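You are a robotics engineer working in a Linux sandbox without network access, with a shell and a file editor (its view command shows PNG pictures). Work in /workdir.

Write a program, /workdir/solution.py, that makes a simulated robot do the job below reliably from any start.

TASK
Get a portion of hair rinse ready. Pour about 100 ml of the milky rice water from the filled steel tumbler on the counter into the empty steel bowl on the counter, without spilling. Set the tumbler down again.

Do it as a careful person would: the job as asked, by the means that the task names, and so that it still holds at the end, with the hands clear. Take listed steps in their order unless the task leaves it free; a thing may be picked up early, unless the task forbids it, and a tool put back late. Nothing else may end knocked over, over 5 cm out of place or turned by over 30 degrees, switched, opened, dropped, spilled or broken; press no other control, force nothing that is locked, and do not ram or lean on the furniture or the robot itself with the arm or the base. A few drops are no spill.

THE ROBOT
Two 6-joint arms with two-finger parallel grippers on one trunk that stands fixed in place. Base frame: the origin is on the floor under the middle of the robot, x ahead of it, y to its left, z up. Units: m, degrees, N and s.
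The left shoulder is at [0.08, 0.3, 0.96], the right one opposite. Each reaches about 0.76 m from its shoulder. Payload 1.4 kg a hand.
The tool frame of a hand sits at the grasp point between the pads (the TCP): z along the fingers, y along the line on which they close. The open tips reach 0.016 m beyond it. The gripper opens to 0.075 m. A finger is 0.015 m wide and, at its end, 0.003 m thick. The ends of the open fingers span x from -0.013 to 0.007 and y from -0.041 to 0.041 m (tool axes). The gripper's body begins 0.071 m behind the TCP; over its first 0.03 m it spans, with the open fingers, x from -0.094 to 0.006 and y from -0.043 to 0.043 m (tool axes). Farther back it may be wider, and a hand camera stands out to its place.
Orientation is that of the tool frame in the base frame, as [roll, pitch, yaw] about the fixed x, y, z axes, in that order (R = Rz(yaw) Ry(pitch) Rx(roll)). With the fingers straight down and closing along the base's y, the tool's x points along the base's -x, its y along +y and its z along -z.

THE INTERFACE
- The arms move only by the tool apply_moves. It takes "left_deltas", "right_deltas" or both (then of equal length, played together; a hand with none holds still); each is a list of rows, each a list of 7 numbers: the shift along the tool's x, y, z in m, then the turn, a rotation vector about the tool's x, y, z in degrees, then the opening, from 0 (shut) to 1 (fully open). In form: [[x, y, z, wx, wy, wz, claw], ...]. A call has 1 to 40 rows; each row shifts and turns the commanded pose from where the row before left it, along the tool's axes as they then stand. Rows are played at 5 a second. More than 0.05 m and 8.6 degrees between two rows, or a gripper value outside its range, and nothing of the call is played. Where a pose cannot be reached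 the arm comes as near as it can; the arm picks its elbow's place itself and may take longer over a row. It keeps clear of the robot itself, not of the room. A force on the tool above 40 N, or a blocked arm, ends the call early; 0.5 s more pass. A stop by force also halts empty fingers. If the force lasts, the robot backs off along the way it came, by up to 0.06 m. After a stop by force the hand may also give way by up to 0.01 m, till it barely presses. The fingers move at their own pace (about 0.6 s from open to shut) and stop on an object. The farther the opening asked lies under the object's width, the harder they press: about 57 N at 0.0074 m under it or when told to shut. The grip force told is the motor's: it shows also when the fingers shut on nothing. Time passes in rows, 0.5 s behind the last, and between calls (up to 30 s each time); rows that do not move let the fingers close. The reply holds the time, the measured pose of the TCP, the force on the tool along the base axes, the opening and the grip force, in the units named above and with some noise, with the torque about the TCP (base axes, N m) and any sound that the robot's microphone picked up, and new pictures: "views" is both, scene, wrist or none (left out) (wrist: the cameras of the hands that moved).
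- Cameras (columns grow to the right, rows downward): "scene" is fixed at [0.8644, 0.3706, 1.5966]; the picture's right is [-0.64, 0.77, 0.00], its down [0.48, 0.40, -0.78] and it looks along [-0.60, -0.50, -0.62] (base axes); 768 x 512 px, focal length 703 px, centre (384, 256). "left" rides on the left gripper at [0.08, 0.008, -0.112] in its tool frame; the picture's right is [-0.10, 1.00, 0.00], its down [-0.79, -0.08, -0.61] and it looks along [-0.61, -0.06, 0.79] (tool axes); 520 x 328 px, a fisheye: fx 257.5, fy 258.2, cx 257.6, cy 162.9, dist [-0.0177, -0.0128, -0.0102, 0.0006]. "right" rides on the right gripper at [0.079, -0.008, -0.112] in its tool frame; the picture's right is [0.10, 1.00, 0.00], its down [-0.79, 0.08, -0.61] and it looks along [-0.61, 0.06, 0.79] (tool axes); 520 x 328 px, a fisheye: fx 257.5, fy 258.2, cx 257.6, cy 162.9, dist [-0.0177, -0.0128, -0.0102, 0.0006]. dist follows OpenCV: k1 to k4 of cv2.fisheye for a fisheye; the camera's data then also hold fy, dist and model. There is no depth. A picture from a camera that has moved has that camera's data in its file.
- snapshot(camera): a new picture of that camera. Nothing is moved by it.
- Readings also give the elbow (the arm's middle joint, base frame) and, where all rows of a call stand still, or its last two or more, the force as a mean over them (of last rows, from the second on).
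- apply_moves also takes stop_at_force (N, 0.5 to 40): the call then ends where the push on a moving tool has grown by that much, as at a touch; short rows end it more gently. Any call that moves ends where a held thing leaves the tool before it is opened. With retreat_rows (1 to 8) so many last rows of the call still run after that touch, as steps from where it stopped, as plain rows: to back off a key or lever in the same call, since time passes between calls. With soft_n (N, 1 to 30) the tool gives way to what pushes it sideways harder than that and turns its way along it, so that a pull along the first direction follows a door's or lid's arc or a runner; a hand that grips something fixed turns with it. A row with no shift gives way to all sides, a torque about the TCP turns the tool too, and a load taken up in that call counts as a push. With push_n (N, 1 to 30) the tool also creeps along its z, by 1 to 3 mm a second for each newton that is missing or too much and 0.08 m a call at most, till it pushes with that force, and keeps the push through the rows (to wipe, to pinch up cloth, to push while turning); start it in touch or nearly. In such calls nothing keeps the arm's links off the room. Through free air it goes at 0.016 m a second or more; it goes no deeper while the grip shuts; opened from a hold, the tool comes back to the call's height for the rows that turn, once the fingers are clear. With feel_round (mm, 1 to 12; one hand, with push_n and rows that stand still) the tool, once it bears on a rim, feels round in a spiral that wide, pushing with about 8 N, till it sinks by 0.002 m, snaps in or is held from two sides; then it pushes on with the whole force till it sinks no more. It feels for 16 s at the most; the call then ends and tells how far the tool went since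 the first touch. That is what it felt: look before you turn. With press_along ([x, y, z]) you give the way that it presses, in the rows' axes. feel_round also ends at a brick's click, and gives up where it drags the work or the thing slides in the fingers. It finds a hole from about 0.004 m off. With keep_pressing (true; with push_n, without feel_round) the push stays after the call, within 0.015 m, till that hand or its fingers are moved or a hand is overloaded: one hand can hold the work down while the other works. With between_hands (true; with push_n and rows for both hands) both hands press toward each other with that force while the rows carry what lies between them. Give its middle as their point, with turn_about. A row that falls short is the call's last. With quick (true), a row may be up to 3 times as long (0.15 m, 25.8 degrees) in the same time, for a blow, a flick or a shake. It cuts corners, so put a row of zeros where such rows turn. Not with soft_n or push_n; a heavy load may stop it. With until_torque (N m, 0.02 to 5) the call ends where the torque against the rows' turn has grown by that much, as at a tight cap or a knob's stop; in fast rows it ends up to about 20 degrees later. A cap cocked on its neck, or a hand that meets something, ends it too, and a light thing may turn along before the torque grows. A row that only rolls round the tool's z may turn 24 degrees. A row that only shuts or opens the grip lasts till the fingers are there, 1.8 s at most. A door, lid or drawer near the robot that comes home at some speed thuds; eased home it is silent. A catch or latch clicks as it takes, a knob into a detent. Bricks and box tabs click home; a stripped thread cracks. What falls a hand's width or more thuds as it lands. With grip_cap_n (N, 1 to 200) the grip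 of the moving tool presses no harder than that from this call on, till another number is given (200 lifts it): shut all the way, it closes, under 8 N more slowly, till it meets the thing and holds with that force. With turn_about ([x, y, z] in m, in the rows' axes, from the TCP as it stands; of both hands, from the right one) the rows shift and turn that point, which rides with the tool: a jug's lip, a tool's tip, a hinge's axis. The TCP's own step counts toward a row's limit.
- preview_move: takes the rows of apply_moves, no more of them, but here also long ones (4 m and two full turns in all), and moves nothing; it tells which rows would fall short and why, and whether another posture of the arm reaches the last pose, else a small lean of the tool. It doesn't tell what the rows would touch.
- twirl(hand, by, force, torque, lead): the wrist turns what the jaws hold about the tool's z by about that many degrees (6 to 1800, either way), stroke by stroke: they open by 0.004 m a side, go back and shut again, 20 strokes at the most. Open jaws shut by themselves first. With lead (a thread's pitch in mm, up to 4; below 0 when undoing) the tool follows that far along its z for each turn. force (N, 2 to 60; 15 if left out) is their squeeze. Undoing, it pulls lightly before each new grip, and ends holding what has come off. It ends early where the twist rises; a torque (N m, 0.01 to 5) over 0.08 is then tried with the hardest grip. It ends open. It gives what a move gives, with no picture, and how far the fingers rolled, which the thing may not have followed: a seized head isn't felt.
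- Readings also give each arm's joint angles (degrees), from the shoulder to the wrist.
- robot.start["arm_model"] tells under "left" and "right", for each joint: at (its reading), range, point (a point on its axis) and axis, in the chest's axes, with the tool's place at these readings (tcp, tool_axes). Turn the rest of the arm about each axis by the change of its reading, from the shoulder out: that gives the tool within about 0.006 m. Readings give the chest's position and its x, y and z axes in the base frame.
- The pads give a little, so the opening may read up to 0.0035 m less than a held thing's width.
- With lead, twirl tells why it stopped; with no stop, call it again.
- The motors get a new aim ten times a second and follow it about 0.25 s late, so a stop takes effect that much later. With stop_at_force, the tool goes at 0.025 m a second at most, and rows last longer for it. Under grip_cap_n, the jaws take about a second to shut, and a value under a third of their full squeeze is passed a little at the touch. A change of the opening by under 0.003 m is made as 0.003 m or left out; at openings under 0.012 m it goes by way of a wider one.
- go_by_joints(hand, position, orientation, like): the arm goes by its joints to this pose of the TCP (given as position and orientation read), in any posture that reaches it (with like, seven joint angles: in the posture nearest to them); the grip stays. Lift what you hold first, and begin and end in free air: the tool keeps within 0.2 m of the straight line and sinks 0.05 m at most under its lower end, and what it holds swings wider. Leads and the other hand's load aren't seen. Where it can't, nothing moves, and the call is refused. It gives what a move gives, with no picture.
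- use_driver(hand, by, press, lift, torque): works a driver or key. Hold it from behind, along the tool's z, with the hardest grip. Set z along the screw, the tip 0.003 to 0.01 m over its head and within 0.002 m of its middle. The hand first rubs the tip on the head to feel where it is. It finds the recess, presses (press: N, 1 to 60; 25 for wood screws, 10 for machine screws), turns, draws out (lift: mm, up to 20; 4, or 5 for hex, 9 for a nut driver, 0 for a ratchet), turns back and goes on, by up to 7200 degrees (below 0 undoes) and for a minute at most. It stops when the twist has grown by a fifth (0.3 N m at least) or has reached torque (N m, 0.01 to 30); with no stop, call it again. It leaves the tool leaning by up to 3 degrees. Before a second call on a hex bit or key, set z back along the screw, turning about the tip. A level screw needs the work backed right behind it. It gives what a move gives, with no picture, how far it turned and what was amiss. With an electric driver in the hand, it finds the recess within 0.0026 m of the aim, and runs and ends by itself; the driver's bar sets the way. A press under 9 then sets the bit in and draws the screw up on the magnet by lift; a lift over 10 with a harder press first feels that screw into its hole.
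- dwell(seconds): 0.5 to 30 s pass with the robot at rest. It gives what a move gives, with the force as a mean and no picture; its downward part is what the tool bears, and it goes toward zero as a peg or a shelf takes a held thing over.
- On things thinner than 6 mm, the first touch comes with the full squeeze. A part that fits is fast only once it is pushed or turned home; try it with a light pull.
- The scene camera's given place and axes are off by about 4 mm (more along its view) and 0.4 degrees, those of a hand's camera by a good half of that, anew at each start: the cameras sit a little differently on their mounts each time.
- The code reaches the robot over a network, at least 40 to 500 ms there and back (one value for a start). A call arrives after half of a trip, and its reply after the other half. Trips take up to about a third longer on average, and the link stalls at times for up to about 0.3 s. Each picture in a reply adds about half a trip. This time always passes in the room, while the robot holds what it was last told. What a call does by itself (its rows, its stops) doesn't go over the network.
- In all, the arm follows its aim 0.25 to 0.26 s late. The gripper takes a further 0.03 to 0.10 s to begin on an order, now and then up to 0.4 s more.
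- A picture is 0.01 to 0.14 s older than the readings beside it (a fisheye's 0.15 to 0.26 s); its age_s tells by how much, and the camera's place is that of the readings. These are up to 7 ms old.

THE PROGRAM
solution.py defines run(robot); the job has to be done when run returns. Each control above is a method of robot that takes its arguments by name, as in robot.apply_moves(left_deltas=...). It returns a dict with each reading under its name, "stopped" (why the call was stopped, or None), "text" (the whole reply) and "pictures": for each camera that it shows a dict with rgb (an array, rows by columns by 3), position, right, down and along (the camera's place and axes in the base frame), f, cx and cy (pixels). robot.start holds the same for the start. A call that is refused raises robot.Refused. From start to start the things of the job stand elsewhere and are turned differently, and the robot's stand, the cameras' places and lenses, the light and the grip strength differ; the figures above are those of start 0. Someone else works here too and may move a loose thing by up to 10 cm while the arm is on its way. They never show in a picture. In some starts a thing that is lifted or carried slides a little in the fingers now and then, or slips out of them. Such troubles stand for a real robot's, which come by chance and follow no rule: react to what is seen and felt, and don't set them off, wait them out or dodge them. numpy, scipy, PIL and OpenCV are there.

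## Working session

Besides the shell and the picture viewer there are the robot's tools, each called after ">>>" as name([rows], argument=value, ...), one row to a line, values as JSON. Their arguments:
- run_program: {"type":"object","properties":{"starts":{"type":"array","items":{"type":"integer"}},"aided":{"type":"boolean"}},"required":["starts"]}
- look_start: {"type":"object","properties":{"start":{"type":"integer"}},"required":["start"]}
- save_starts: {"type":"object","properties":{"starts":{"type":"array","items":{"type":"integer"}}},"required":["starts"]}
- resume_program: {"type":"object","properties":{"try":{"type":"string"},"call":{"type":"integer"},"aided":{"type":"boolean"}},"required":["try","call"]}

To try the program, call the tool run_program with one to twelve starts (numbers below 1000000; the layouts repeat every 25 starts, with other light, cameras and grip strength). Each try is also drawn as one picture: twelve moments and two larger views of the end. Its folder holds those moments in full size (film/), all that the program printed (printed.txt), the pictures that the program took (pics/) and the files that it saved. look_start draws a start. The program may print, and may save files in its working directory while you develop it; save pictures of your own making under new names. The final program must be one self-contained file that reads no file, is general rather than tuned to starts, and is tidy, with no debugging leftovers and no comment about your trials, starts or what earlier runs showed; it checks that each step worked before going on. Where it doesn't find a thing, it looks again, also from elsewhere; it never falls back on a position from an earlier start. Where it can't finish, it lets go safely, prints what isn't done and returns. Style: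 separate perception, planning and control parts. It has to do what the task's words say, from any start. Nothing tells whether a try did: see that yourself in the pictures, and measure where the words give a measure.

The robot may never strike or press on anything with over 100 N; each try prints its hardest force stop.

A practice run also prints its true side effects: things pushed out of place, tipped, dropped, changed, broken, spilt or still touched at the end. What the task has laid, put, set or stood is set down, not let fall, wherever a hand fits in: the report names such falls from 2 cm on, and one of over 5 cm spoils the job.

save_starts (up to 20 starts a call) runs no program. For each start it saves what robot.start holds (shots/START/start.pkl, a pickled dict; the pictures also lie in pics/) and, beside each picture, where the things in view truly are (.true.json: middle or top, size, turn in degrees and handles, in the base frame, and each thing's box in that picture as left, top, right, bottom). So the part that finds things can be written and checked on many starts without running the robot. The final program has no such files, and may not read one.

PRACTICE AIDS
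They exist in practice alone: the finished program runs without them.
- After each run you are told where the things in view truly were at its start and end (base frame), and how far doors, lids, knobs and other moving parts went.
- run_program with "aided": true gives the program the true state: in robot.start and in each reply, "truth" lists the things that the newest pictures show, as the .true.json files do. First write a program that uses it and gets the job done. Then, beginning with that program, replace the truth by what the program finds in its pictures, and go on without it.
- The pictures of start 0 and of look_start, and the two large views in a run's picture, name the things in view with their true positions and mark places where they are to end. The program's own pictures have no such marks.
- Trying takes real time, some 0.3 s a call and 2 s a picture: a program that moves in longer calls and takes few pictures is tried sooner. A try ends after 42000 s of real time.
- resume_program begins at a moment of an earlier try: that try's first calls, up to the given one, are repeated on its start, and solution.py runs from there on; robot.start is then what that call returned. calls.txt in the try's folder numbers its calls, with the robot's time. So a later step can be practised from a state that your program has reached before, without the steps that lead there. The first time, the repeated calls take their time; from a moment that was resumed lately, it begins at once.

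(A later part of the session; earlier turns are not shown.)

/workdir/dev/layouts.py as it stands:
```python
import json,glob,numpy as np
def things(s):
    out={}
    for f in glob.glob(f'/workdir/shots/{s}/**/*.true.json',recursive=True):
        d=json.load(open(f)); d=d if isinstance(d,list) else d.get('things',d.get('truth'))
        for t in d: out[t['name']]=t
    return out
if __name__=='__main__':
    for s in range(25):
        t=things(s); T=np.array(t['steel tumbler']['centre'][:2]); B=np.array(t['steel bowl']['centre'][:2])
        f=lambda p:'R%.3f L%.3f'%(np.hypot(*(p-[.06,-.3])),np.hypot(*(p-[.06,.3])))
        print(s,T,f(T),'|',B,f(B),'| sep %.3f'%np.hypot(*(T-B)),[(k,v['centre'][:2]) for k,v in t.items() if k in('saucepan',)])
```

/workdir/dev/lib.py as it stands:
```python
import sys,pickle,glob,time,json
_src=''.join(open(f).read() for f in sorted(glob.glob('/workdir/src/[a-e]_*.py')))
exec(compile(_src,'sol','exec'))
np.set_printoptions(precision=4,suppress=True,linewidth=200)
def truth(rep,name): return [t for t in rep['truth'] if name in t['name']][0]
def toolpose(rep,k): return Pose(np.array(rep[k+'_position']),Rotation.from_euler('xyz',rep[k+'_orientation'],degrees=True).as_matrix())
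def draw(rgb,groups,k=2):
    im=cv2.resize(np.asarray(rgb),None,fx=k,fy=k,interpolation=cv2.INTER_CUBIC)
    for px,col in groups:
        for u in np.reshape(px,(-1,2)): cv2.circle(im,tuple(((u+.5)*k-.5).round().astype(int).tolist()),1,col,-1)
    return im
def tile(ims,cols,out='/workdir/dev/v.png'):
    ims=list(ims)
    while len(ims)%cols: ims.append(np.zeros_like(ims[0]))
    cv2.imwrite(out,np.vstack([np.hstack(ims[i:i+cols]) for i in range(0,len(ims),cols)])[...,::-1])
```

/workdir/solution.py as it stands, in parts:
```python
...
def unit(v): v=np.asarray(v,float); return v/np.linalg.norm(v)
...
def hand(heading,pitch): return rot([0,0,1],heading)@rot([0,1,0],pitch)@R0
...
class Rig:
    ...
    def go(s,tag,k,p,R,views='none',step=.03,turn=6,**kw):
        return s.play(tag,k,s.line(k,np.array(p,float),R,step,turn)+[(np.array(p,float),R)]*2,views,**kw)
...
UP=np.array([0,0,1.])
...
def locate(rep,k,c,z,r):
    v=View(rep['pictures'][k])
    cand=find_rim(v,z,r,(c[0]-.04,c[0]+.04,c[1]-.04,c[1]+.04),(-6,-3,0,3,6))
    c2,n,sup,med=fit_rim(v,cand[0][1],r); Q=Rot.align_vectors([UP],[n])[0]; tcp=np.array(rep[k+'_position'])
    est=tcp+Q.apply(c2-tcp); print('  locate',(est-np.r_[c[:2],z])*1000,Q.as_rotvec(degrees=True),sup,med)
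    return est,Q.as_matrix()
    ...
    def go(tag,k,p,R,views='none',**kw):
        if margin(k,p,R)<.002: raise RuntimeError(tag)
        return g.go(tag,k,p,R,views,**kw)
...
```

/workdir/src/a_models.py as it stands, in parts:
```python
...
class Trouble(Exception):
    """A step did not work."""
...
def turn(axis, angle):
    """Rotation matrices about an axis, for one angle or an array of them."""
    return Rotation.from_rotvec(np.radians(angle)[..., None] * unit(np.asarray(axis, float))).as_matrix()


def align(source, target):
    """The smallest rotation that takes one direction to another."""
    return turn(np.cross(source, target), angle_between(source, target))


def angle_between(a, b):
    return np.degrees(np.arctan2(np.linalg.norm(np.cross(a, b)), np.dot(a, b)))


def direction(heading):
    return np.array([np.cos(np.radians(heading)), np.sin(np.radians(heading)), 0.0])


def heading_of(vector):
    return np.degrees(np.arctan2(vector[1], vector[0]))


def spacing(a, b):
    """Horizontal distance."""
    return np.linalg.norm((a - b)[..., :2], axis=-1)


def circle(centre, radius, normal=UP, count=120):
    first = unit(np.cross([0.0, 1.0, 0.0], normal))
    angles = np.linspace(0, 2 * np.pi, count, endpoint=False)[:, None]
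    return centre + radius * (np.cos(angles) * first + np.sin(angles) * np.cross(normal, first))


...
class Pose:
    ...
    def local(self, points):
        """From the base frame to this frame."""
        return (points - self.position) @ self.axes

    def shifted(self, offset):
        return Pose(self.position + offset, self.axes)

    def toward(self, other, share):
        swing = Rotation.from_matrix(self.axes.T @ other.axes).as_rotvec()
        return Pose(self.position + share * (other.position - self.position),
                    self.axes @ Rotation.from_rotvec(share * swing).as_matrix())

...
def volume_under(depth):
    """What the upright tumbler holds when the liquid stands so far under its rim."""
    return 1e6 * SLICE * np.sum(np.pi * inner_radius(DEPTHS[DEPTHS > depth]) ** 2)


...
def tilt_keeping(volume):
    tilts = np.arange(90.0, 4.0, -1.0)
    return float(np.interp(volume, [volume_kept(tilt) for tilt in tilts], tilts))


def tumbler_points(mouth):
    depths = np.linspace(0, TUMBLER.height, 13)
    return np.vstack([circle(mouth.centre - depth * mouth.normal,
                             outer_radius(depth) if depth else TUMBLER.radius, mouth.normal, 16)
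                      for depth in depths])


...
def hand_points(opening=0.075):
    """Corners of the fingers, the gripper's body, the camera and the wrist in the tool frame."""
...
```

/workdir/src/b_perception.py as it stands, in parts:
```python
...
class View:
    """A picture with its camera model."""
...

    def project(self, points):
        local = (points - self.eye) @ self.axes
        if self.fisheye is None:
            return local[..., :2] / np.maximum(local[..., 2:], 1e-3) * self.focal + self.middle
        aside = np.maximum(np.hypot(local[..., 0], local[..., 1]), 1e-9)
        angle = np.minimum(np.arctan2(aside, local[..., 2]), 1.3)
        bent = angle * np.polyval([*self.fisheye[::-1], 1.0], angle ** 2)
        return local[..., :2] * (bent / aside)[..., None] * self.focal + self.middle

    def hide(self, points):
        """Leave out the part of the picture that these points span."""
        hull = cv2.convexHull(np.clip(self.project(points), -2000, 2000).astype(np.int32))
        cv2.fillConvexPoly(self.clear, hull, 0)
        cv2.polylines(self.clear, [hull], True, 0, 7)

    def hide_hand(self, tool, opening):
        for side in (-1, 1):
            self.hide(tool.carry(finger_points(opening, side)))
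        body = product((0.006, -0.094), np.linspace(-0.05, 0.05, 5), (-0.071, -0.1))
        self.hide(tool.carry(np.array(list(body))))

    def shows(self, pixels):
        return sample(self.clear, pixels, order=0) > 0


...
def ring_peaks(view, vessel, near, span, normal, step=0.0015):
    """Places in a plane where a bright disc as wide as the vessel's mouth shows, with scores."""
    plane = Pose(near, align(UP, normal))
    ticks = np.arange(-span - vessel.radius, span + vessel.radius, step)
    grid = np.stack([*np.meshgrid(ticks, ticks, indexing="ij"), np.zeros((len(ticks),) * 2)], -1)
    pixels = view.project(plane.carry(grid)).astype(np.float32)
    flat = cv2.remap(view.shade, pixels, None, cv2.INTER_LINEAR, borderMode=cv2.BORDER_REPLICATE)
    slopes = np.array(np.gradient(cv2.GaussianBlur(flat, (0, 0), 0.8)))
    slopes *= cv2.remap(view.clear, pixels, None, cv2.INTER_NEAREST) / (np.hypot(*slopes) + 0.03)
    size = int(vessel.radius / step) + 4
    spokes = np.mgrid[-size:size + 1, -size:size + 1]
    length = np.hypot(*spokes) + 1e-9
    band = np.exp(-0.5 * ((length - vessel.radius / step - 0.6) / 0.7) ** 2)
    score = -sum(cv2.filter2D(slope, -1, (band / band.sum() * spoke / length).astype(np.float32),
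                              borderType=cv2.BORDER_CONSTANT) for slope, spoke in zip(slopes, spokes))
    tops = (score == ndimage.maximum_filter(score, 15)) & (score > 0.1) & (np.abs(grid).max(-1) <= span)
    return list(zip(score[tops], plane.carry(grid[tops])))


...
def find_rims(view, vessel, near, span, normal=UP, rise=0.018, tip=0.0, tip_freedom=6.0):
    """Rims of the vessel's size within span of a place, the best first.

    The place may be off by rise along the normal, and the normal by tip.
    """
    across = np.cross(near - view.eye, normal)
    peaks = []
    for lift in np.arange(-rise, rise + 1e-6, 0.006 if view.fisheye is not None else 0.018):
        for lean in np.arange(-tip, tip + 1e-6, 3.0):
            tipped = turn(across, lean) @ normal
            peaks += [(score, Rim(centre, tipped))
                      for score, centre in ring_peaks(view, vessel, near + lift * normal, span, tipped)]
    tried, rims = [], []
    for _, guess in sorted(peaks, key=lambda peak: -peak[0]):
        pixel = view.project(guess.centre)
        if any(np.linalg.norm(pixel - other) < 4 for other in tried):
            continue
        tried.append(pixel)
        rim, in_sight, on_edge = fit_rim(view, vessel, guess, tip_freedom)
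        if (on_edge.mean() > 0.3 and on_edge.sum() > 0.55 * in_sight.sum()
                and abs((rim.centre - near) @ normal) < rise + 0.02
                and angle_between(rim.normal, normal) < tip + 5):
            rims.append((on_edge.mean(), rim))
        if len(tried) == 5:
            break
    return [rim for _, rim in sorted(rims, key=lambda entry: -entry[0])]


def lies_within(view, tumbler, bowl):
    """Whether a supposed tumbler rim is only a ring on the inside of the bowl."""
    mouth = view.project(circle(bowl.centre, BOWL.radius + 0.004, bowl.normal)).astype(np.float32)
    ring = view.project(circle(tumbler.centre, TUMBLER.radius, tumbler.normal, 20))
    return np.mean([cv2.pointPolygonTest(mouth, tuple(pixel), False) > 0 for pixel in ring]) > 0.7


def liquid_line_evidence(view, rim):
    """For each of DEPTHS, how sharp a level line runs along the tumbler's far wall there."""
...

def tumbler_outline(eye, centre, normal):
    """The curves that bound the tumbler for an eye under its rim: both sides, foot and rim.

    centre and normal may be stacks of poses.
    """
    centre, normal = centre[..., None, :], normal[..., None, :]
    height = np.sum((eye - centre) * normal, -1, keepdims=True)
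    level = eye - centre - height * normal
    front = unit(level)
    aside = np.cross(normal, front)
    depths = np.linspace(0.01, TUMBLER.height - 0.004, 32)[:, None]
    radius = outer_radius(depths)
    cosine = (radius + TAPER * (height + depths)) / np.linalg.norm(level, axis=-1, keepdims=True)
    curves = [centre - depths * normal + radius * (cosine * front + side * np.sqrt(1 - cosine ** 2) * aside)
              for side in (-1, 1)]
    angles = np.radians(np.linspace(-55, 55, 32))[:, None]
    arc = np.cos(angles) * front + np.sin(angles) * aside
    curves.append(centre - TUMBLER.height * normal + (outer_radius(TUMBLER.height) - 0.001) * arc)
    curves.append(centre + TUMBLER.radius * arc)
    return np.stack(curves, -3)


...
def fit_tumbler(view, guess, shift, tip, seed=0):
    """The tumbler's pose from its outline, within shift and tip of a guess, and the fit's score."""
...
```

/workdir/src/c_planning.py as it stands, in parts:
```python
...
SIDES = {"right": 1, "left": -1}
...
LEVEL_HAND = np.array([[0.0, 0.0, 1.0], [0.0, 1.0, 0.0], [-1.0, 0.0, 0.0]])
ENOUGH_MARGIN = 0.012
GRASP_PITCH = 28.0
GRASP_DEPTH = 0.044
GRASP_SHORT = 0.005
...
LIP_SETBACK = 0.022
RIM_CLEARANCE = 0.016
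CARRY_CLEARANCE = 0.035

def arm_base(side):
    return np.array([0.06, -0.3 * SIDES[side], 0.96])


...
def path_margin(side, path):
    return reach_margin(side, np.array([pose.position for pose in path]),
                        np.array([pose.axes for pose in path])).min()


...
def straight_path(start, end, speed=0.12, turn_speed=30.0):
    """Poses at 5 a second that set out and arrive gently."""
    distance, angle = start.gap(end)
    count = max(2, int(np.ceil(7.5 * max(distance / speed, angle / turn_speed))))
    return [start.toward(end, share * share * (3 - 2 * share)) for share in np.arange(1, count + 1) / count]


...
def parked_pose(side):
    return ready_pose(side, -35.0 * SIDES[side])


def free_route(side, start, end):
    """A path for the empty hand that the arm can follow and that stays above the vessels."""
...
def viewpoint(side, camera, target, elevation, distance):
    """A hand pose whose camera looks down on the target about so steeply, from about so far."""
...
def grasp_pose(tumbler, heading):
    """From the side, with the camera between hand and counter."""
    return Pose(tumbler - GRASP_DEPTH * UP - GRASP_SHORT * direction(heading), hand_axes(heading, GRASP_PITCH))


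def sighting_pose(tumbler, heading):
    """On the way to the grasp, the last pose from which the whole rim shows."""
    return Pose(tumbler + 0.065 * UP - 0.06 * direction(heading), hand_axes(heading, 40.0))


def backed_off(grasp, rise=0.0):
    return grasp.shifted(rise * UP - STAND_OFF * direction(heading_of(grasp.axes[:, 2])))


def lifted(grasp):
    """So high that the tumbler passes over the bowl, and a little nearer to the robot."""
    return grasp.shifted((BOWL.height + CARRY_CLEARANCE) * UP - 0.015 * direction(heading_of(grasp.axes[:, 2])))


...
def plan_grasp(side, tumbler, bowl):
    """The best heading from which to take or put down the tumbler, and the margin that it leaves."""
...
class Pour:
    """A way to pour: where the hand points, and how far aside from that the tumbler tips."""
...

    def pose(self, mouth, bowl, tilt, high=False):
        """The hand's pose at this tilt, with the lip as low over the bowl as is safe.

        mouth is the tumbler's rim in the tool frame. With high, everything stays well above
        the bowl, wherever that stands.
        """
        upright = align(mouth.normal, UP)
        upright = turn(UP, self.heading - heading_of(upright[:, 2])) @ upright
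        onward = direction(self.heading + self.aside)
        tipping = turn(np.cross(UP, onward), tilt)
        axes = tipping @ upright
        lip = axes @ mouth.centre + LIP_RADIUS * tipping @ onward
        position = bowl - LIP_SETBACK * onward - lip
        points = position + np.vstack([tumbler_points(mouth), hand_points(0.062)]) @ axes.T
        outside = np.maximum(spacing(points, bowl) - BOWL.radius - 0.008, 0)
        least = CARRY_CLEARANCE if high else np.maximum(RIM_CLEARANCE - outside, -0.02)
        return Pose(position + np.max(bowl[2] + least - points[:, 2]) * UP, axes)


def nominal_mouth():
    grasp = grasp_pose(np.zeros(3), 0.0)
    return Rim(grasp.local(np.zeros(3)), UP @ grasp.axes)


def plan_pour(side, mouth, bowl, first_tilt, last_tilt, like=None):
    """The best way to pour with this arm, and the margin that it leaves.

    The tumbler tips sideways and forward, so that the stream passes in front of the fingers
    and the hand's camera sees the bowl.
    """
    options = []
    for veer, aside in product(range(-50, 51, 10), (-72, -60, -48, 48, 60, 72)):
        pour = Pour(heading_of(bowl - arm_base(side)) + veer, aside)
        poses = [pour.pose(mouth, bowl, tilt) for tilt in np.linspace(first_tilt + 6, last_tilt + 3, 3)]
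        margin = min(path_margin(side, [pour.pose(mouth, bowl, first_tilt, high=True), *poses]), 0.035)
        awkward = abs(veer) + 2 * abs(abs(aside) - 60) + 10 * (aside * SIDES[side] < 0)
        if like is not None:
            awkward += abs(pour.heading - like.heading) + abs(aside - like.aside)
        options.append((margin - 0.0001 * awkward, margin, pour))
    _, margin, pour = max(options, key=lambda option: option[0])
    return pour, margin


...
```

```bash
cd /workdir; python3 - <<'E'
s=open('src/c_planning.py').read()
a=s.index('    def pose(self, mouth, bowl, tilt, high=False):'); b=s.index('def nominal_mouth')
s=s[:a]+'''    def pose(self, mouth, bowl, tilt, high=0.0):
        """The hand's pose at this tilt; mouth is the tumbler's rim in the tool frame.

        With high at 0 the lip is as low over the bowl as is safe. At 1 the hand is drawn back
        to where its camera sees the bowl, and clears the bowl wherever that stands.
        """
        upright = align(mouth.normal, UP)
        upright = turn(UP, self.heading - heading_of(upright[:, 2])) @ upright
        onward = direction(self.heading + self.aside)
        tipping = turn(np.cross(UP, onward), tilt)
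        axes = tipping @ upright
        lip = axes @ mouth.centre + LIP_RADIUS * tipping @ onward
        position = bowl - LIP_SETBACK * onward - lip
        points = position + np.vstack([tumbler_points(mouth), hand_points(0.062)]) @ axes.T
        outside = np.maximum(spacing(points, bowl) - BOWL.radius - 0.008, 0)
        low_lift = np.max(bowl[2] + np.maximum(RIM_CLEARANCE - outside, -0.02) - points[:, 2])
        high_lift = bowl[2] + CARRY_CLEARANCE - points[:, 2].min()
        drawn_back = -0.03 * direction(self.heading) - 0.025 * onward + (high_lift - low_lift) * UP
        return Pose(position + low_lift * UP + high * drawn_back, axes)


'''+s[b:]
a=s.index('def plan_pour(')
s=s[:a]+'''def pour_tilts(held, keep):
    """The tilts at which to look for the bowl, to come down over it, and to stop."""
    onset = tilt_keeping(held)
    return float(np.clip(onset - 15, 0, 32)), onset - 7, tilt_keeping(keep)


def plan_pour(side, mouth, bowl, tilts, like=None):
    """The best way to pour with this arm, and the margin that it leaves.

    The tumbler tips sideways and forward, so that the stream passes in front of the fingers
    and the hand's camera sees the bowl.
    """
    options = []
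    for veer, aside in product(range(-40, 41, 10), (-72, -60, -48, 48, 60, 72)):
        pour = Pour(heading_of(bowl - arm_base(side)) + veer, aside)
        poses = [pour.pose(mouth, bowl, tilt) for tilt in np.linspace(tilts[1], tilts[2] + 4, 3)]
        margin = min(path_margin(side, [pour.pose(mouth, bowl, tilts[0], high=1), *poses]), 0.03)
        awkward = abs(veer) + 5 * abs(abs(aside) - 60) + 10 * (aside * SIDES[side] < 0)
        if like is not None:
            awkward += abs(pour.heading - like.heading) + abs(aside - like.aside)
        options.append((margin - 0.0001 * awkward, margin, pour))
    _, margin, pour = max(options, key=lambda option: option[0])
    return pour, margin


def plan_arms(tumbler, bowl, tilts):
    """Which arm takes the tumbler, and None if it also pours, else where it leaves it for the other."""
    grasps = {side: plan_grasp(side, tumbler, bowl)[1] for side in SIDES}
    pours = {side: plan_pour(side, nominal_mouth(), bowl, tilts)[1] for side in SIDES}
    side = max(SIDES, key=lambda each: min(grasps[each], pours[each]) - 0.01 * spacing(tumbler, arm_base(each)))
    direct = min(grasps[side], pours[side])
    taker, pourer = max(SIDES, key=grasps.get), max(SIDES, key=pours.get)
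    if direct < ENOUGH_MARGIN and taker != pourer:
        onward = unit((bowl - tumbler) * [1, 1, 0])
        spots = [tumbler + way * onward for way in np.arange(0, max(spacing(tumbler, bowl) - 0.15, 0.001), 0.02)]
        margins = [min(plan_grasp(each, spot, bowl)[1] for each in SIDES) for spot in spots]
        if min(max(margins), grasps[taker], pours[pourer]) > max(direct, LEAST_MARGIN):
            return taker, spots[np.argmax(margins)]
    if direct < LEAST_MARGIN:
        raise Trouble("the vessels are out of reach")
    return side, None


def plan_setting_down(side, wanted, bowl):
    """The free place nearest to the wanted one, no nearer to the counter's edge, and the heading for it."""
    offsets = sorted(product((0, 0.03, 0.06), np.arange(-0.1, 0.101, 0.02), (0,)), key=np.linalg.norm)
    for spot in wanted + np.array(offsets):
        if spacing(spot, bowl) > BOWL.radius + TUMBLER.radius + 0.005:
            heading, margin = plan_grasp(side, spot, bowl)
            if margin > LEAST_MARGIN:
                return spot, heading
    return wanted, plan_grasp(side, wanted, bowl)[0]


'''
s=s.replace("ENOUGH_MARGIN = 0.012\n","ENOUGH_MARGIN = 0.012\nLEAST_MARGIN = 0.004\n").replace("CARRY_CLEARANCE = 0.035","CARRY_CLEARANCE = 0.032")
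open('src/c_planning.py','w').write(s)

s=open('src/b_perception.py').read()
s=s.replace('''    def project(self, points):''','''    def swing(self, rotation, pivot):
        """Correct the camera's pose by a rotation about a point."""
        self.eye = pivot + rotation @ (self.eye - pivot)
        self.axes = rotation @ self.axes

    def project(self, points):''')
s=s.replace('''def tumbler_outline(''','''def liquid_depth(evidence):
    """The depth of the liquid line under the rim, and how many times it outdoes the next best."""
    evidence = evidence - np.median(evidence[evidence > 0])
    best = np.argmax(evidence)
    rival = evidence[np.abs(DEPTHS - DEPTHS[best]) > 0.005].max()
    return DEPTHS[best], evidence[best] / max(rival, 1e-6)


def tumbler_outline(''')
s=s.replace('''def lies_within(''','''def scene_places(view, vessel):
    """Where on the counter, within the arms' reach, the fixed camera shows such a vessel."""
    rims = find_rims(view, vessel, np.array([0.53, 0.0, vessel.top]), (0.26, 0.52), rise=0.0, tip_freedom=0.5)
    sights = [rim.centre - view.eye for rim in rims]
    return [view.eye + sight * (vessel.top - view.eye[2]) / sight[2] for sight in sights]


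def lies_within(''')
s=s.replace('''    mouth = view.project(circle(bowl.centre, BOWL.radius + 0.004, bowl.normal)).astype(np.float32)
    ring = view.project(circle(tumbler.centre, TUMBLER.radius, tumbler.normal, 20))''','''    mouth = view.project(circle(bowl, BOWL.radius + 0.004)).astype(np.float32)
    ring = view.project(circle(tumbler, TUMBLER.radius, count=20))''')
s=s.replace('''    ticks = np.arange(-span - vessel.radius, span + vessel.radius, step)
    grid = np.stack([*np.meshgrid(ticks, ticks, indexing="ij"), np.zeros((len(ticks),) * 2)], -1)
''','''    ticks = [np.arange(-half, half, step) for half in np.broadcast_to(span, 2) + vessel.radius]
    grid = np.stack(np.meshgrid(*ticks, [0.0], indexing="ij"), -1)[:, :, 0]
''')
s=s.replace("& (np.abs(grid).max(-1) <= span)","& np.all(np.abs(grid[..., :2]) <= span, -1)")
s=s.replace("np.arange(-rise, rise + 1e-6, 0.006 if view.fisheye is not None else 0.018)","np.arange(-rise, rise + 1e-6, 0.006)")
s=s.replace("and abs((rim.centre - near) @ normal) < rise + 0.02","and abs((rim.centre - near) @ normal) < 0.022 + 0.035 * np.linalg.norm(rim.centre - view.eye)")
open('src/b_perception.py','w').write(s)
E
cat > src/d_control.py <<'E'
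# ======================================================================================
# Control
# ======================================================================================

class Dropped(Trouble):
    """The tumbler has left the hand."""


class Arm:
    """One arm. Its poses and pictures are corrected for how far the hand truly leans from its reading."""

    def __init__(self, robot, side):
        self.robot, self.side = robot, side
        self.readings = dict(robot.start)
        self.lean = np.eye(3)
        self.aim = self.pose
        self.claw = 1.0
        view = View(robot.start["pictures"][side])
        self.camera = Pose(self.aim.local(view.eye), self.aim.axes.T @ view.axes)

    @property
    def pose(self):
        axes = Rotation.from_euler("xyz", self.readings[f"{self.side}_orientation"], degrees=True).as_matrix()
        return Pose(np.array(self.readings[f"{self.side}_position"]), self.lean @ axes)

    @property
    def opening(self):
        return self.readings[f"{self.side}_width"]

    def relean(self, rotation):
        self.lean = rotation @ self.lean
        self.aim = Pose(self.aim.position, rotation @ self.aim.axes)

    def level_by(self, rim):
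        """Take a standing vessel's rim as level; gives where its centre then lies."""
        rotation = align(rim.normal, UP)
        self.relean(rotation)
        return self.pose.position + rotation @ (rim.centre - self.pose.position)

    def as_read(self, pose):
        return Pose(pose.position, self.lean.T @ pose.axes)

    def allowing_for_lag(self, target):
        """The aim that brings the hand to the target if it trails its aim as it does now."""
        pose = self.pose
        return Pose(target.position + self.aim.position - pose.position, self.aim.axes @ pose.axes.T @ target.axes)

    def follow(self, path, rest=2):
        """Play a path of aims, five a second, and rest at its end for so many rows."""
        path = list(path) + [path[-1]] * rest
        if path_margin(self.side, [self.as_read(pose) for pose in path]) < 0.0005:
            raise Trouble("a move is out of the arm's reach")
        for first in range(0, len(path), 40):
            poses = [self.aim] + path[first:first + 40]
            rows = [[*a.local(b.position), *Rotation.from_matrix(a.axes.T @ b.axes).as_rotvec(degrees=True), self.claw]
                    for a, b in zip(poses, poses[1:])]
            reply = self.robot.apply_moves(**{f"{self.side}_deltas": np.array(rows).tolist()})
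            self.readings.update(reply)
            self.aim = poses[-1]
            if reply["stopped"]:
                self.aim = self.pose
                raise Trouble(f"the arm was stopped: {reply['stopped']}")

    def move(self, target, speed=0.1, exact=False, rest=2):
        """Go straight to a pose; with exact, allow for the lag."""
        aim = self.allowing_for_lag(target) if exact else target
        self.follow(straight_path(self.aim, aim, speed), rest)

    def travel(self, target):
        """Go to a pose with the empty hand, above the vessels."""
        route = free_route(self.side, self.as_read(self.aim), self.as_read(target))
        self.follow([Pose(pose.position, self.lean @ pose.axes) for pose in route])

    def grip(self, claw):
        self.claw = claw
        self.follow([self.aim], rest=5)

    def look(self):
        """A picture from the hand's camera, without the hand itself."""
        view = View(self.robot.snapshot(camera=self.side)["pictures"][self.side])
        view.swing(self.lean, self.pose.position)
        view.hide_hand(self.pose, self.opening)
        return view


@dataclass
class Hold:
    """How the tumbler lies in the hand, and where it was taken from."""
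    mouth: Rim
    opening: float
    home: np.ndarray
    lean: np.ndarray


class Job:
    TOLERANCE = 7.0
    SWEEP = [(0.5, 0.1), (0.5, -0.15), (0.5, 0.3), (0.5, -0.38), (0.64, 0.1), (0.64, -0.15)]

    def __init__(self, robot):
        self.robot = robot
        self.arms = {side: Arm(robot, side) for side in SIDES}
        self.arm = None
        self.places = {}
        self.scene_sights = {}
        self.scene_error = np.zeros(3)
        self.ruled_out = []
        self.hold = None
        self.held = None
        self.poured = 0.0
        self.stop_tilt = None
        self.extra_tilt = 0.7

    # ---- the job as a whole ----

    def perform(self):
        self.raise_arms()
        trouble = None
        for _ in range(8):
            try:
                if self.advance():
                    self.use(None)
                    return
            except Trouble as latest:
                trouble = latest
                print(f"Starting over: {trouble}.")
                self.make_safe()
        raise trouble or Trouble("the portion stays short")

    def advance(self):
        """Gauge the tumbler; unless the portion is complete, take it, pour and put it down."""
        for vessel in (BOWL, TUMBLER):
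            if vessel not in self.places:
                self.seek(vessel)
        if self.stop_tilt is not None:
            self.gauge()
        if self.poured > PORTION - self.TOLERANCE:
            return True
        self.use(self.choose_arm()[0])
        self.inspect(BOWL, 42, 0.27)
        if self.held is None:
            self.gauge()
        else:
            self.inspect(TUMBLER, 42, 0.21)
        if self.held < 5:
            raise Trouble("the tumbler is empty")
        side, handover = self.choose_arm()
        if side != self.arm.side:
            self.use(side)
            self.inspect(TUMBLER, 42, 0.21)
        self.take()
        if handover is None:
            self.pour()
        self.put_down(handover)
        return False

    def tilts(self):
        held = 150.0 if self.held is None else self.held
        look, low, stop = pour_tilts(held, max(held - PORTION + self.poured, 0))
        return look, low, stop + self.extra_tilt

    def choose_arm(self):
        return plan_arms(self.places[TUMBLER], self.places[BOWL], self.tilts())

    def raise_arms(self):
        for side, arm in self.arms.items():
            arm.move(arm.aim.shifted(max(TUMBLER.top + 0.015 - arm.aim.position[2], 0) * UP), rest=0)
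            arm.travel(parked_pose(side))

    def use(self, side):
        """Make this arm the working one, and park the other."""
        if self.arm is not None and self.arm.side != side:
            self.arm.travel(parked_pose(self.arm.side))
        self.arm = self.arms.get(side)

    def make_safe(self):
        """After trouble: the tumbler on the counter, the hand open and above the vessels."""
        if self.arm is None:
            return
        if self.hold is not None:
            try:
                self.put_down()
            except Dropped:
                pass
        if self.arm.claw < 1:
            self.arm.move(self.arm.pose.shifted(max(TUMBLER.top + 0.06 - self.arm.pose.position[2], 0) * UP))
            self.arm.grip(1.0)
        elif self.arm.pose.position[2] < TUMBLER.top + 0.02:
            self.back_away()

    # ---- finding and gauging ----

    def scan_scene(self):
        """Note where the fixed camera shows the vessels; gives those that it shows."""
        view = View(self.robot.snapshot(camera="scene")["pictures"]["scene"])
        shown = {}
        for vessel in (BOWL, TUMBLER) if self.hold is None else (BOWL,):
            for place in scene_places(view, vessel):
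                if any(other == vessel and spacing(place, sight) < 0.02 for other, sight in self.ruled_out):
                    continue
                if BOWL not in shown or not lies_within(view, place, shown[BOWL]):
                    shown[vessel] = place
                    break
        for vessel, place in shown.items():
            if vessel not in self.places or spacing(place, self.scene_sights.get(vessel, -place)) > 0.012:
                self.places[vessel] = place + self.scene_error
            self.scene_sights[vessel] = place
        return shown

    def spot(self, view, vessel, near, span):
        """Find a vessel in a picture of the working hand, and note its place; gives its rim or None."""
        for rim in find_rims(view, vessel, near, span, tip=6.0):
            if vessel is BOWL or BOWL not in self.places or not lies_within(view, rim.centre, self.places[BOWL]):
                self.places[vessel] = self.arm.level_by(rim)
                return rim
        return None

    def seek(self, vessel):
        """Find a vessel anew: with the fixed camera, else with a hand's, from one place after another."""
        last = self.places.pop(vessel, None)
        if vessel in self.scan_scene():
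            return
        for x, y in ([] if last is None else [last[:2]]) + self.SWEEP:
            target = np.array([x, y, vessel.top])
            self.use("left" if y > 0 else "right")
            self.arm.travel(viewpoint(self.arm.side, self.arm.camera, target, 50, 0.28))
            if self.spot(self.arm.look(), vessel, target, 0.15) or vessel in self.scan_scene():
                return
        self.ruled_out.clear()
        raise Trouble(f"the {vessel.name} is not to be seen standing on the counter")

    def inspect(self, vessel, elevation, distance):
        """Have a close look at a vessel from above; gives the picture and the rim in it."""
        side = self.arm.side
        for _ in range(4):
            self.use(side)
            expected = self.places[vessel]
            target = np.r_[expected[:2], vessel.top]
            self.arm.travel(viewpoint(side, self.arm.camera, target, elevation, distance))
            view = self.arm.look()
            rim = self.spot(view, vessel, target, 0.045) or self.spot(view, vessel, target, 0.13)
            if rim is None:
                self.ruled_out.append((vessel, expected - self.scene_error))
                self.seek(vessel)
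            elif spacing(self.places[vessel], expected) < 0.035:
                return view, rim
        raise Trouble(f"the {vessel.name} does not show where it is looked for")

    def gauge(self):
        """Read the liquid line in the tumbler, and book what has gone from it in a pour."""
        after_pour = self.stop_tilt is not None
        views = [(66, 0.17), (58, 0.16), (72, 0.19)] if after_pour else [(42, 0.21), (54, 0.17), (47, 0.16), (62, 0.17)]
        evidence = 0.0
        for count, (elevation, distance) in enumerate(views, 1):
            evidence = evidence + liquid_line_evidence(*self.inspect(TUMBLER, elevation, distance))
            depth, distinctness = liquid_depth(evidence)
            if count >= 2 and distinctness > 1.6:
                break
        held = volume_under(depth)
        print(f"The tumbler holds {held:.0f} ml.")
        if after_pour:
            self.poured += max(self.held - held, 0)
            self.extra_tilt = float(np.clip(self.stop_tilt - tilt_keeping(held), -2, 6))
            self.stop_tilt = None
        self.held = held

    # ---- handling the tumbler ----

    def take(self):
        """Grasp the tumbler from the side and lift it."""
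        arm = self.arm
        heading, _ = plan_grasp(arm.side, self.places[TUMBLER], self.places[BOWL])
        expected = self.places[TUMBLER]
        arm.travel(sighting_pose(expected, heading))
        if not self.spot(arm.look(), TUMBLER, expected, 0.025):
            raise Trouble("the tumbler has moved")
        bowl = self.places[BOWL]
        self.scan_scene()
        if spacing(bowl, self.places[BOWL]) > 0.012:
            raise Trouble("the bowl has moved")
        place = self.places[TUMBLER]
        grasp = grasp_pose(place, heading)
        arm.follow(straight_path(arm.aim, backed_off(grasp, 0.07)) +
                   straight_path(backed_off(grasp, 0.07), backed_off(grasp, 0.004)))
        seen, score = fit_tumbler(arm.look(), Rim(place, UP), 0.008, 1.0)
        if score < 0.5:
            raise Trouble("the tumbler is not in front of the fingers")
        aside = direction(heading + 90)
        place = place + aside * ((seen.centre - place) @ aside)
        grasp = grasp_pose(place, heading)
        arm.move(backed_off(grasp).toward(grasp, 0.25), 0.05, exact=True, rest=0)
        arm.move(backed_off(grasp).toward(grasp, 0.55), 0.05, exact=True, rest=0)
        arm.move(grasp, 0.05, exact=True)
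        centre = arm.pose.local(place) * [1, 0, 1]
        normal = UP @ arm.pose.axes
        arm.grip(0.0)
        if not 0.054 < arm.opening < 0.068:
            arm.grip(1.0)
            raise Trouble("the fingers missed the tumbler")
        self.hold = Hold(Rim(centre, normal), arm.opening, place, arm.lean)
        self.carry(straight_path(arm.aim, arm.aim.shifted(0.035 * UP), 0.05))
        self.carry_to(lifted(grasp), 0.07)

    def carry(self, path, rest=2):
        """Follow a path of aims with the tumbler, and feel whether it is still held as before."""
        try:
            self.arm.follow(path, rest)
        finally:
            self.feel_hold()

    def carry_to(self, target, speed=0.1, rest=2):
        self.carry(straight_path(self.arm.aim, self.arm.allowing_for_lag(target), speed, 22.0), rest)

    def feel_hold(self):
        if self.arm.opening < 0.045:
            self.hold = None
            raise Dropped("the tumbler slipped from the fingers")

    def mouth(self):
        """The held tumbler's rim in the base frame."""
        pose = self.arm.pose
        return Rim(pose.carry(self.hold.mouth.centre), pose.axes @ self.hold.mouth.normal)

    def tilt(self):
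        return angle_between(self.mouth().normal, UP)

    def see_bowl(self, span):
        """Find the bowl past the held tumbler; gives how far it is from where it was expected, or None."""
        view = self.arm.look()
        view.hide(tumbler_points(self.mouth()))
        expected = self.places[BOWL]
        rims = find_rims(view, BOWL, expected, span, tip=3.0, tip_freedom=1.5)
        if not rims:
            return None
        pivot = self.arm.pose.position
        self.places[BOWL] = pivot + align(rims[0].normal, UP) @ (rims[0].centre - pivot)
        return np.linalg.norm(self.places[BOWL] - expected)

    def approach_bowl(self, tilts):
        """Carry the tumbler to where the hand's camera has the bowl in view; gives the way to pour."""
        pour = None
        for _ in range(4):
            pour, margin = plan_pour(self.arm.side, self.hold.mouth, self.places[BOWL], tilts, pour)
            if margin < LEAST_MARGIN:
                raise Trouble("the bowl is out of this arm's reach")
            self.carry_to(pour.pose(self.hold.mouth, self.places[BOWL], tilts[0], high=1))
            offset = self.see_bowl(0.04)
            if offset is None:
                offset = self.see_bowl(0.13)
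            if offset is None:
                self.scan_scene()
            elif offset < 0.025:
                return pour
        raise Trouble("the bowl does not show from the carrying hand")

    def tilt_path(self, pour, start, end, rate, high=(0.0, 0.0)):
        """Aims that tilt the tumbler over the bowl at so many degrees a second."""
        shares = np.linspace(0, 1, max(int(np.ceil(5 * abs(end - start) / rate)), 3) + 1)[1:]
        return [self.arm.allowing_for_lag(pour.pose(self.hold.mouth, self.places[BOWL], start + share * (end - start),
                                                    high[0] + share * (high[1] - high[0])))
                for share in shares]

    def pour(self):
        tilts = look, low, stop = self.tilts()
        pour = self.approach_bowl(tilts)
        self.carry_to(pour.pose(self.hold.mouth, self.places[BOWL], low).shifted(0.012 * UP), 0.05)
        if self.see_bowl(0.02) is None:
            raise Trouble("the bowl is no longer under the tumbler")
        self.carry_to(pour.pose(self.hold.mouth, self.places[BOWL], low), 0.03, rest=0)
        self.stop_tilt = low
        try:
            nearly = max(stop - 5, low + 2)
            self.carry(self.tilt_path(pour, low, nearly, 5.0), rest=0)
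            self.carry(self.tilt_path(pour, nearly, stop, 4.0), rest=5)
            if self.tilt() < stop - 0.6:
                self.carry(self.tilt_path(pour, self.tilt(), stop, 2.0), rest=3)
            self.carry([self.arm.aim], rest=4)
        finally:
            if self.hold is not None:
                self.stop_tilt = self.tilt()
                back = self.tilt_path(pour, self.stop_tilt, min(low, self.stop_tilt - 20), 18.0)
                self.carry([pose.shifted(min(0.004 * count, 0.018) * UP) for count, pose in enumerate(back, 1)], rest=7)
        self.carry_to(pour.pose(self.hold.mouth, self.places[BOWL], look, high=1), 0.06, rest=0)

    def put_down(self, wanted=None):
        """Stand the tumbler on the counter, where it came from unless told otherwise, and let go."""
        arm = self.arm
        arm.relean(self.hold.lean @ arm.lean.T)
        spot, heading = plan_setting_down(arm.side, self.hold.home if wanted is None else wanted, self.places[BOWL])
        standing = standing_pose(self.hold.mouth, spot, heading)
        rise = BOWL.top + CARRY_CLEARANCE - tumbler_points(self.mouth())[:, 2].min()
        if rise > 0.015 and spacing(self.mouth().centre, spot) > 0.03:
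            self.carry_to(arm.pose.shifted(rise * UP), rest=0)
        self.carry_to(lifted(standing), rest=0)
        self.carry_to(standing.shifted(0.035 * UP), 0.07, rest=0)
        self.carry_to(standing.shifted(0.01 * UP), 0.04)
        for _ in range(9):
            height = arm.pose.position[2]
            self.carry([arm.aim.shifted(-step * UP) for step in (0.002, 0.004)], rest=1)
            if height - arm.pose.position[2] < 0.0014:
                break
        else:
            raise Trouble("the tumbler does not meet the counter")
        self.places[TUMBLER] = self.mouth().centre
        arm.move(arm.pose, 0.03, rest=0)
        arm.grip(1.0)
        self.hold = None
        self.back_away()

    def back_away(self):
        """Draw the open fingers back from the tumbler, then up."""
        arm = self.arm
        behind = backed_off(arm.aim, 0.01)
        above = behind.shifted(max(TUMBLER.top + 0.065 - behind.position[2], 0) * UP)
        arm.follow(straight_path(arm.aim, behind, 0.06) + straight_path(behind, above), rest=0)


def run(robot):
    job = Job(robot)
    try:
        job.perform()
        print(f"Done: about {job.poured:.0f} ml are in the bowl, and the tumbler stands on the counter.")
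    except (Trouble, robot.Refused) as trouble:
        print(f"Not done: {trouble}. About {job.poured:.0f} ml of {PORTION:.0f} are known to be in the bowl.")
E
python3 - <<'E'
s=open('/workdir/src/c_planning.py').read()
s=s.replace('''def sighting_pose(''','''def upright_axes(mouth, heading):
    """Tool axes that keep the tumbler upright; mouth is its rim in the tool frame."""
    axes = align(mouth.normal, UP)
    return turn(UP, heading - heading_of(axes[:, 2])) @ axes


def standing_pose(mouth, tumbler, heading):
    axes = upright_axes(mouth, heading)
    return Pose(tumbler - axes @ mouth.centre, axes)


def sighting_pose(''')
s=s.replace('''        upright = align(mouth.normal, UP)
        upright = turn(UP, self.heading - heading_of(upright[:, 2])) @ upright
''','').replace("axes = tipping @ upright\n","axes = tipping @ upright_axes(mouth, self.heading)\n")
s=s.replace('''        """The hand's pose at this tilt; mouth is the tumbler's rim in the tool frame.
''','''        """The hand's pose at this tilt.
''')
open('/workdir/src/c_planning.py','w').write(s)
E
cat > dev/wrap.py <<'E'


# ---- development logging (not part of the final program) ----
import pickle as _pickle, sys as _sys, traceback as _tb
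_LOG=[]
_EXTRA=%EXTRA%
class _Proxy:
    def __init__(s,r): s._r=r; s.start=r.start; s.Refused=r.Refused; s.job=None; _LOG.append(dict(kind='start',tag='start',rep=dict(r.start)))
    def _tag(s):
        f=_sys._getframe(2); n=[]
        while f:
            if f.f_code.co_name in('raise_arms','use','make_safe','scan_scene','seek','inspect','gauge','take','see_bowl','approach_bowl','pour','put_down','back_away','grip'): n.append(f.f_code.co_name)
            f=f.f_back
        return '/'.join(n[::-1])
    def _state(s):
        j=s.job
        if j is None or j.arm is None: return {}
        a=j.arm; h=j.hold
        return dict(side=a.side,lean=a.lean.copy(),aim=(a.aim.position,a.aim.axes),places={k.name:v.copy() for k,v in j.places.items()},mouth=None if h is None else (h.mouth.centre,h.mouth.normal),held=j.held,poured=j.poured,stop_tilt=j.stop_tilt,extra=j.extra_tilt)
    def apply_moves(s,**kw):
        tag=s._tag(); st=s._state()
        if _EXTRA and (tag in _EXTRA): kw=dict(kw,views=_EXTRA[tag])
        rep=s._r.apply_moves(**kw); _LOG.append(dict(kind='move',tag=tag,kw=kw,rep=dict(rep),state=st)); return rep
    def snapshot(s,**kw):
        tag=s._tag(); st=s._state(); rep=s._r.snapshot(**kw); _LOG.append(dict(kind='snap',tag=tag,kw=kw,rep=dict(rep),state=st)); return rep
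_run=run; _init=Job.__init__
def _init2(self,robot):
    _init(self,robot); robot.job=self
Job.__init__=_init2
def run(robot):
    p=_Proxy(robot)
    try: _run(p)
    except Exception: _tb.print_exc(file=_sys.stdout)
    finally:
        _LOG.append(dict(kind='end',tag='end',rep={},state=p._state())); _pickle.dump(_LOG,open('log.pkl','wb'))
E
cat > dev/build.py <<'E'
import sys,glob
src=''.join(open(f).read() for f in sorted(glob.glob('/workdir/src/[a-e]_*.py')))
mode=sys.argv[1] if len(sys.argv)>1 else 'final'
if mode!='final':
    extra={'dev':'{}','pics':"{'pour':'both','take':'wrist','take/grip':'wrist','put_down':'wrist','put_down/grip':'wrist'}",'pour':"{'pour':'both'}"}[mode]
    src+=open('/workdir/dev/wrap.py').read().replace('%EXTRA%',extra)
    if len(sys.argv)>2: src+=open(sys.argv[2]).read()
open('/workdir/solution.py','w').write(src)
E
cat > dev/t_scene2.py <<'E'
from lib import *
from layouts import things
for s in range(40):
    st=pickle.load(open(f'/workdir/shots/{s}/start.pkl','rb')); v=View(st['pictures']['scene']); t=things(s); o=f'{s}'
    t0=time.time(); B=scene_places(v,BOWL); T=[p for p in scene_places(v,TUMBLER) if not(B and lies_within(v,p,B[0]))]
    for L,n in((B,'steel bowl'),(T,'steel tumbler')): o+=' | '+' '.join(str(((p[:2]-t[n]['centre'][:2])*1000).round().astype(int)) for p in L)
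    print(o,round(time.time()-t0,1),end=' ;; ' if s%2==0 else '\n')
m=nominal_mouth()
for s in range(25):
    t=things(s); T=np.r_[t['steel tumbler']['centre'][:2],.975]; B=np.r_[t['steel bowl']['centre'][:2],.933]
    tl=pour_tilts(150,50); k,spot=plan_arms(T,B,tl); p,mp=plan_pour(k,m,B,tl)
    print(s,k[0],spot is not None,p.aside,round(mp*1000),round(plan_grasp(k,T,B)[1]*1000),end=' ; ')
E
cd dev; python3 t_scene2.py
```

```text
0 | [-1  3] | [-1  4] 0.8 ;; 1 | [8 1] | [6 1] 0.8
2 | [-4  1] | [-5  3] 0.8 ;; 3 | [12  0] | [10  1] 0.7
4 | [ 0 13] | [ 3 11] [ 266 -257] 0.7 ;; 5 | [-10   1] | [-11   2] 0.7
6 | [ -1 -18] | [  1 -22] 0.8 ;; 7 | [-3 -1] | [-2  2] 0.8
8 | [-9  4] | [-8  5] 0.7 ;; 9 | [2 0] | [3 1] 0.8
10 | [-12  -5] | [-14 -12] 0.8 ;; 11 | [0 2] | [-3  3] 0.8
12 | [-6  2] | [-7  4] 0.9 ;; 13 | [-3  6] | [-4  8] 0.8
14 | [-2 -8] | [ -5 -12] 0.8 ;; 15 | [-5  7] | [-3  9] 0.8
16 | [5 8] | [5 7] [ 207 -405] 0.8 ;; 17 | [-12  -7] | [-10  -3] [  79 -255] 0.8
18 | [10 19] | [10 11] 0.8 ;; 19 | [ 0 -3] | [ 0 -2] [ 104 -257] 0.7
20 | [ 3 -5] | [ 4 -2] 0.8 ;; 21 | [ 3 10] | [3 9] 0.8
22 | [3 1] | [2 1] 0.8 ;; 23 | [1 8] | [2 5] 0.7
24 | [-1 -2] | [-1 -1] [201 -88] 0.7 ;; 25 | [-6 -1] | [-6  2] 0.8
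26 | [6 2] | [7 1] 0.8 ;; 27 | [ 1 -1] | [ 1 -2] 0.8
28 | [-5  7] | [-7  5] 0.8 ;; 29 | [4 0] | [ 3 -1] 0.8
30 | [ 1 -4] | [ 0 -4] [ 300 -162] 0.7 ;; 31 | [-3  6] | [-3  5] 0.8
32 | [-4 13] | [-5 15] 0.7 ;; 33 | [1 5] | [1 4] 0.8
34 | [-6 -3] [ 331 -222] | [-5 -3] 0.7 ;; 35 | [-2 -1] | [-2 -1] 0.9
36 | [0 2] | [-3  0] 0.8 ;; 37 | [1 6] | [0 6] 0.7
38 | [-8  6] | [-8  6] 0.8 ;; 39 | [ 5 -6] | [ 3 -8] [ 273 -244] [ 266 -396] 0.7
0 r False 60 30 30 ; 1 l False -60 30 30 ; 2 r True 72 -23 30 ; 3 r False 60 30 30 ; 4 l False -60 30 26 ; 5 r False 60 30 30 ; 6 r True 72 1 30 ; 7 r True 72 -5 30 ; 8 r False 72 30 30 ; 9 r False 60 30 30 ; 10 r False 72 30 30 ; 11 r True 72 -20 30 ; 12 l False -60 30 29 ; 13 l False -60 30 30 ; 14 l False -72 30 30 ; 15 r True 72 -35 30 ; 16 r False 60 30 30 ; 17 r False 72 30 30 ; 18 r False 60 30 30 ; 19 r False 60 30 30 ; 20 r False 60 30 30 ; 21 l False -60 30 30 ; 22 r False 72 21 30 ; 23 r False 72 30 30 ; 24 r False 60 30 30 ; 
```

```bash
cd /workdir; python3 dev/build.py pics; python3 -c "import ast;ast.parse(open('solution.py').read())"; wc -l solution.py
```

```text
1128 solution.py
```

>>> run_program(starts=[0,1,2], aided=true)

```text
start 0: the program ran to its end; ended at 111 s after 49 calls; force stops 0; side effects: none; picture: runs/006_start0/film.png
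truly, at the start (base frame, m): steel tumbler middle [0.466, -0.148, 0.928], turned 159.0 degrees; steel bowl middle [0.431, 0.015, 0.906], turned 110.0 degrees; top drawer unit drawer middle [0.602, -0.225, 0.755], slid to 0.0 (shut 0.0, open 0.475); second drawer unit drawer middle [0.602, -0.225, 0.605], slid to 0.0 (shut 0.0, open 0.475); right pot cupboard door middle [0.404, 0.251, 0.475], turned to 0.0 degrees (shut 0.0, open 94.0); kitchen scale tare button middle [0.656, 0.557, 0.899], slid to -0.0 (shut 0.0, open 0.002)
truly, at the end (base frame, m): steel tumbler middle [0.473, -0.147, 0.928], turned 158.0 degrees; steel bowl middle [0.431, 0.015, 0.906], turned 111.0 degrees; kitchen scale tare button middle [0.656, 0.557, 0.899], slid to -0.0 (shut 0.0, open 0.002)
truly, parts that move: top drawer unit drawer slides from 0 (shut) to 475 (open) mm: 0 at the start, 0 to 0 on the way, 0 at the end; second drawer unit drawer slides from 0 (shut) to 475 (open) mm: 0 at the start, 0 to 0 on the way, 0 at the end; right pot cupboard door turns from 0 (shut) to 94 (open) degrees: 0 at the start, 0 to 0 on the way, 0 at the end; kitchen scale tare button slides from 0 (shut) to 2 (open) mm: -0 at the start, -0 to -0 on the way, -0 at the end
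The tumbler holds 137 ml.
The tumbler holds 41 ml.
Done: about 97 ml are in the bowl, and the tumbler stands on the counter.

start 1: the program ran to its end; ended at 118 s after 49 calls; force stops 0; side effects: none; picture: runs/006_start1/film.png
truly, at the start (base frame, m): steel tumbler middle [0.439, 0.068, 0.928], turned 6.0 degrees; steel bowl middle [0.454, 0.221, 0.906], turned -110.0 degrees; top drawer unit drawer middle [0.602, -0.225, 0.755], slid to 0.0 (shut 0.0, open 0.475); second drawer unit drawer middle [0.602, -0.225, 0.605], slid to 0.0 (shut 0.0, open 0.475); right pot cupboard door middle [0.404, 0.251, 0.475], turned to 0.0 degrees (shut 0.0, open 94.0); kitchen scale tare button middle [0.656, 0.557, 0.899], slid to -0.0 (shut 0.0, open 0.002)
truly, at the end (base frame, m): steel tumbler middle [0.436, 0.068, 0.928], turned -5.0 degrees; steel bowl middle [0.454, 0.221, 0.906], turned -110.0 degrees
truly, parts that move: top drawer unit drawer slides from 0 (shut) to 475 (open) mm: 0 at the start, 0 to 0 on the way, 0 at the end; second drawer unit drawer slides from 0 (shut) to 475 (open) mm: 0 at the start, 0 to 0 on the way, 0 at the end; right pot cupboard door turns from 0 (shut) to 94 (open) degrees: 0 at the start, 0 to 0 on the way, 0 at the end; kitchen scale tare button slides from 0 (shut) to 2 (open) mm: -0 at the start, -0 to -0 on the way, -0 at the end
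The tumbler holds 133 ml.
The tumbler holds 32 ml.
Done: about 101 ml are in the bowl, and the tumbler stands on the counter.

start 2: the program ran to its end; ended at 216 s after 91 calls; force stops 0; side effects: none; picture: runs/006_start2/film.png
truly, at the start (base frame, m): steel tumbler middle [0.617, -0.159, 0.928], turned -136.0 degrees; steel bowl middle [0.597, 0.171, 0.906], turned -140.0 degrees; top drawer unit drawer middle [0.752, -0.325, 0.755], slid to 0.0 (shut 0.0, open 0.475); kitchen scale tare button middle [0.806, 0.457, 0.899], slid to -0.0 (shut 0.0, open 0.002)
truly, at the end (base frame, m): steel tumbler middle [0.604, -0.048, 0.928], turned 158.0 degrees; steel bowl middle [0.597, 0.171, 0.906], turned -140.0 degrees
truly, parts that move: top drawer unit drawer slides from 0 (shut) to 475 (open) mm: 0 at the start, 0 to 0 on the way, 0 at the end; kitchen scale tare button slides from 0 (shut) to 2 (open) mm: -0 at the start, -0 to -0 on the way, -0 at the end; second drawer unit drawer slides from 0 (shut) to 475 (open) mm: 0 at the start, 0 to 0 on the way, 0 at the end
The tumbler holds 145 ml.
Starting over: the tumbler slipped from the fingers.
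The tumbler holds 44 ml.
Done: about 101 ml are in the bowl, and the tumbler stands on the counter.
```

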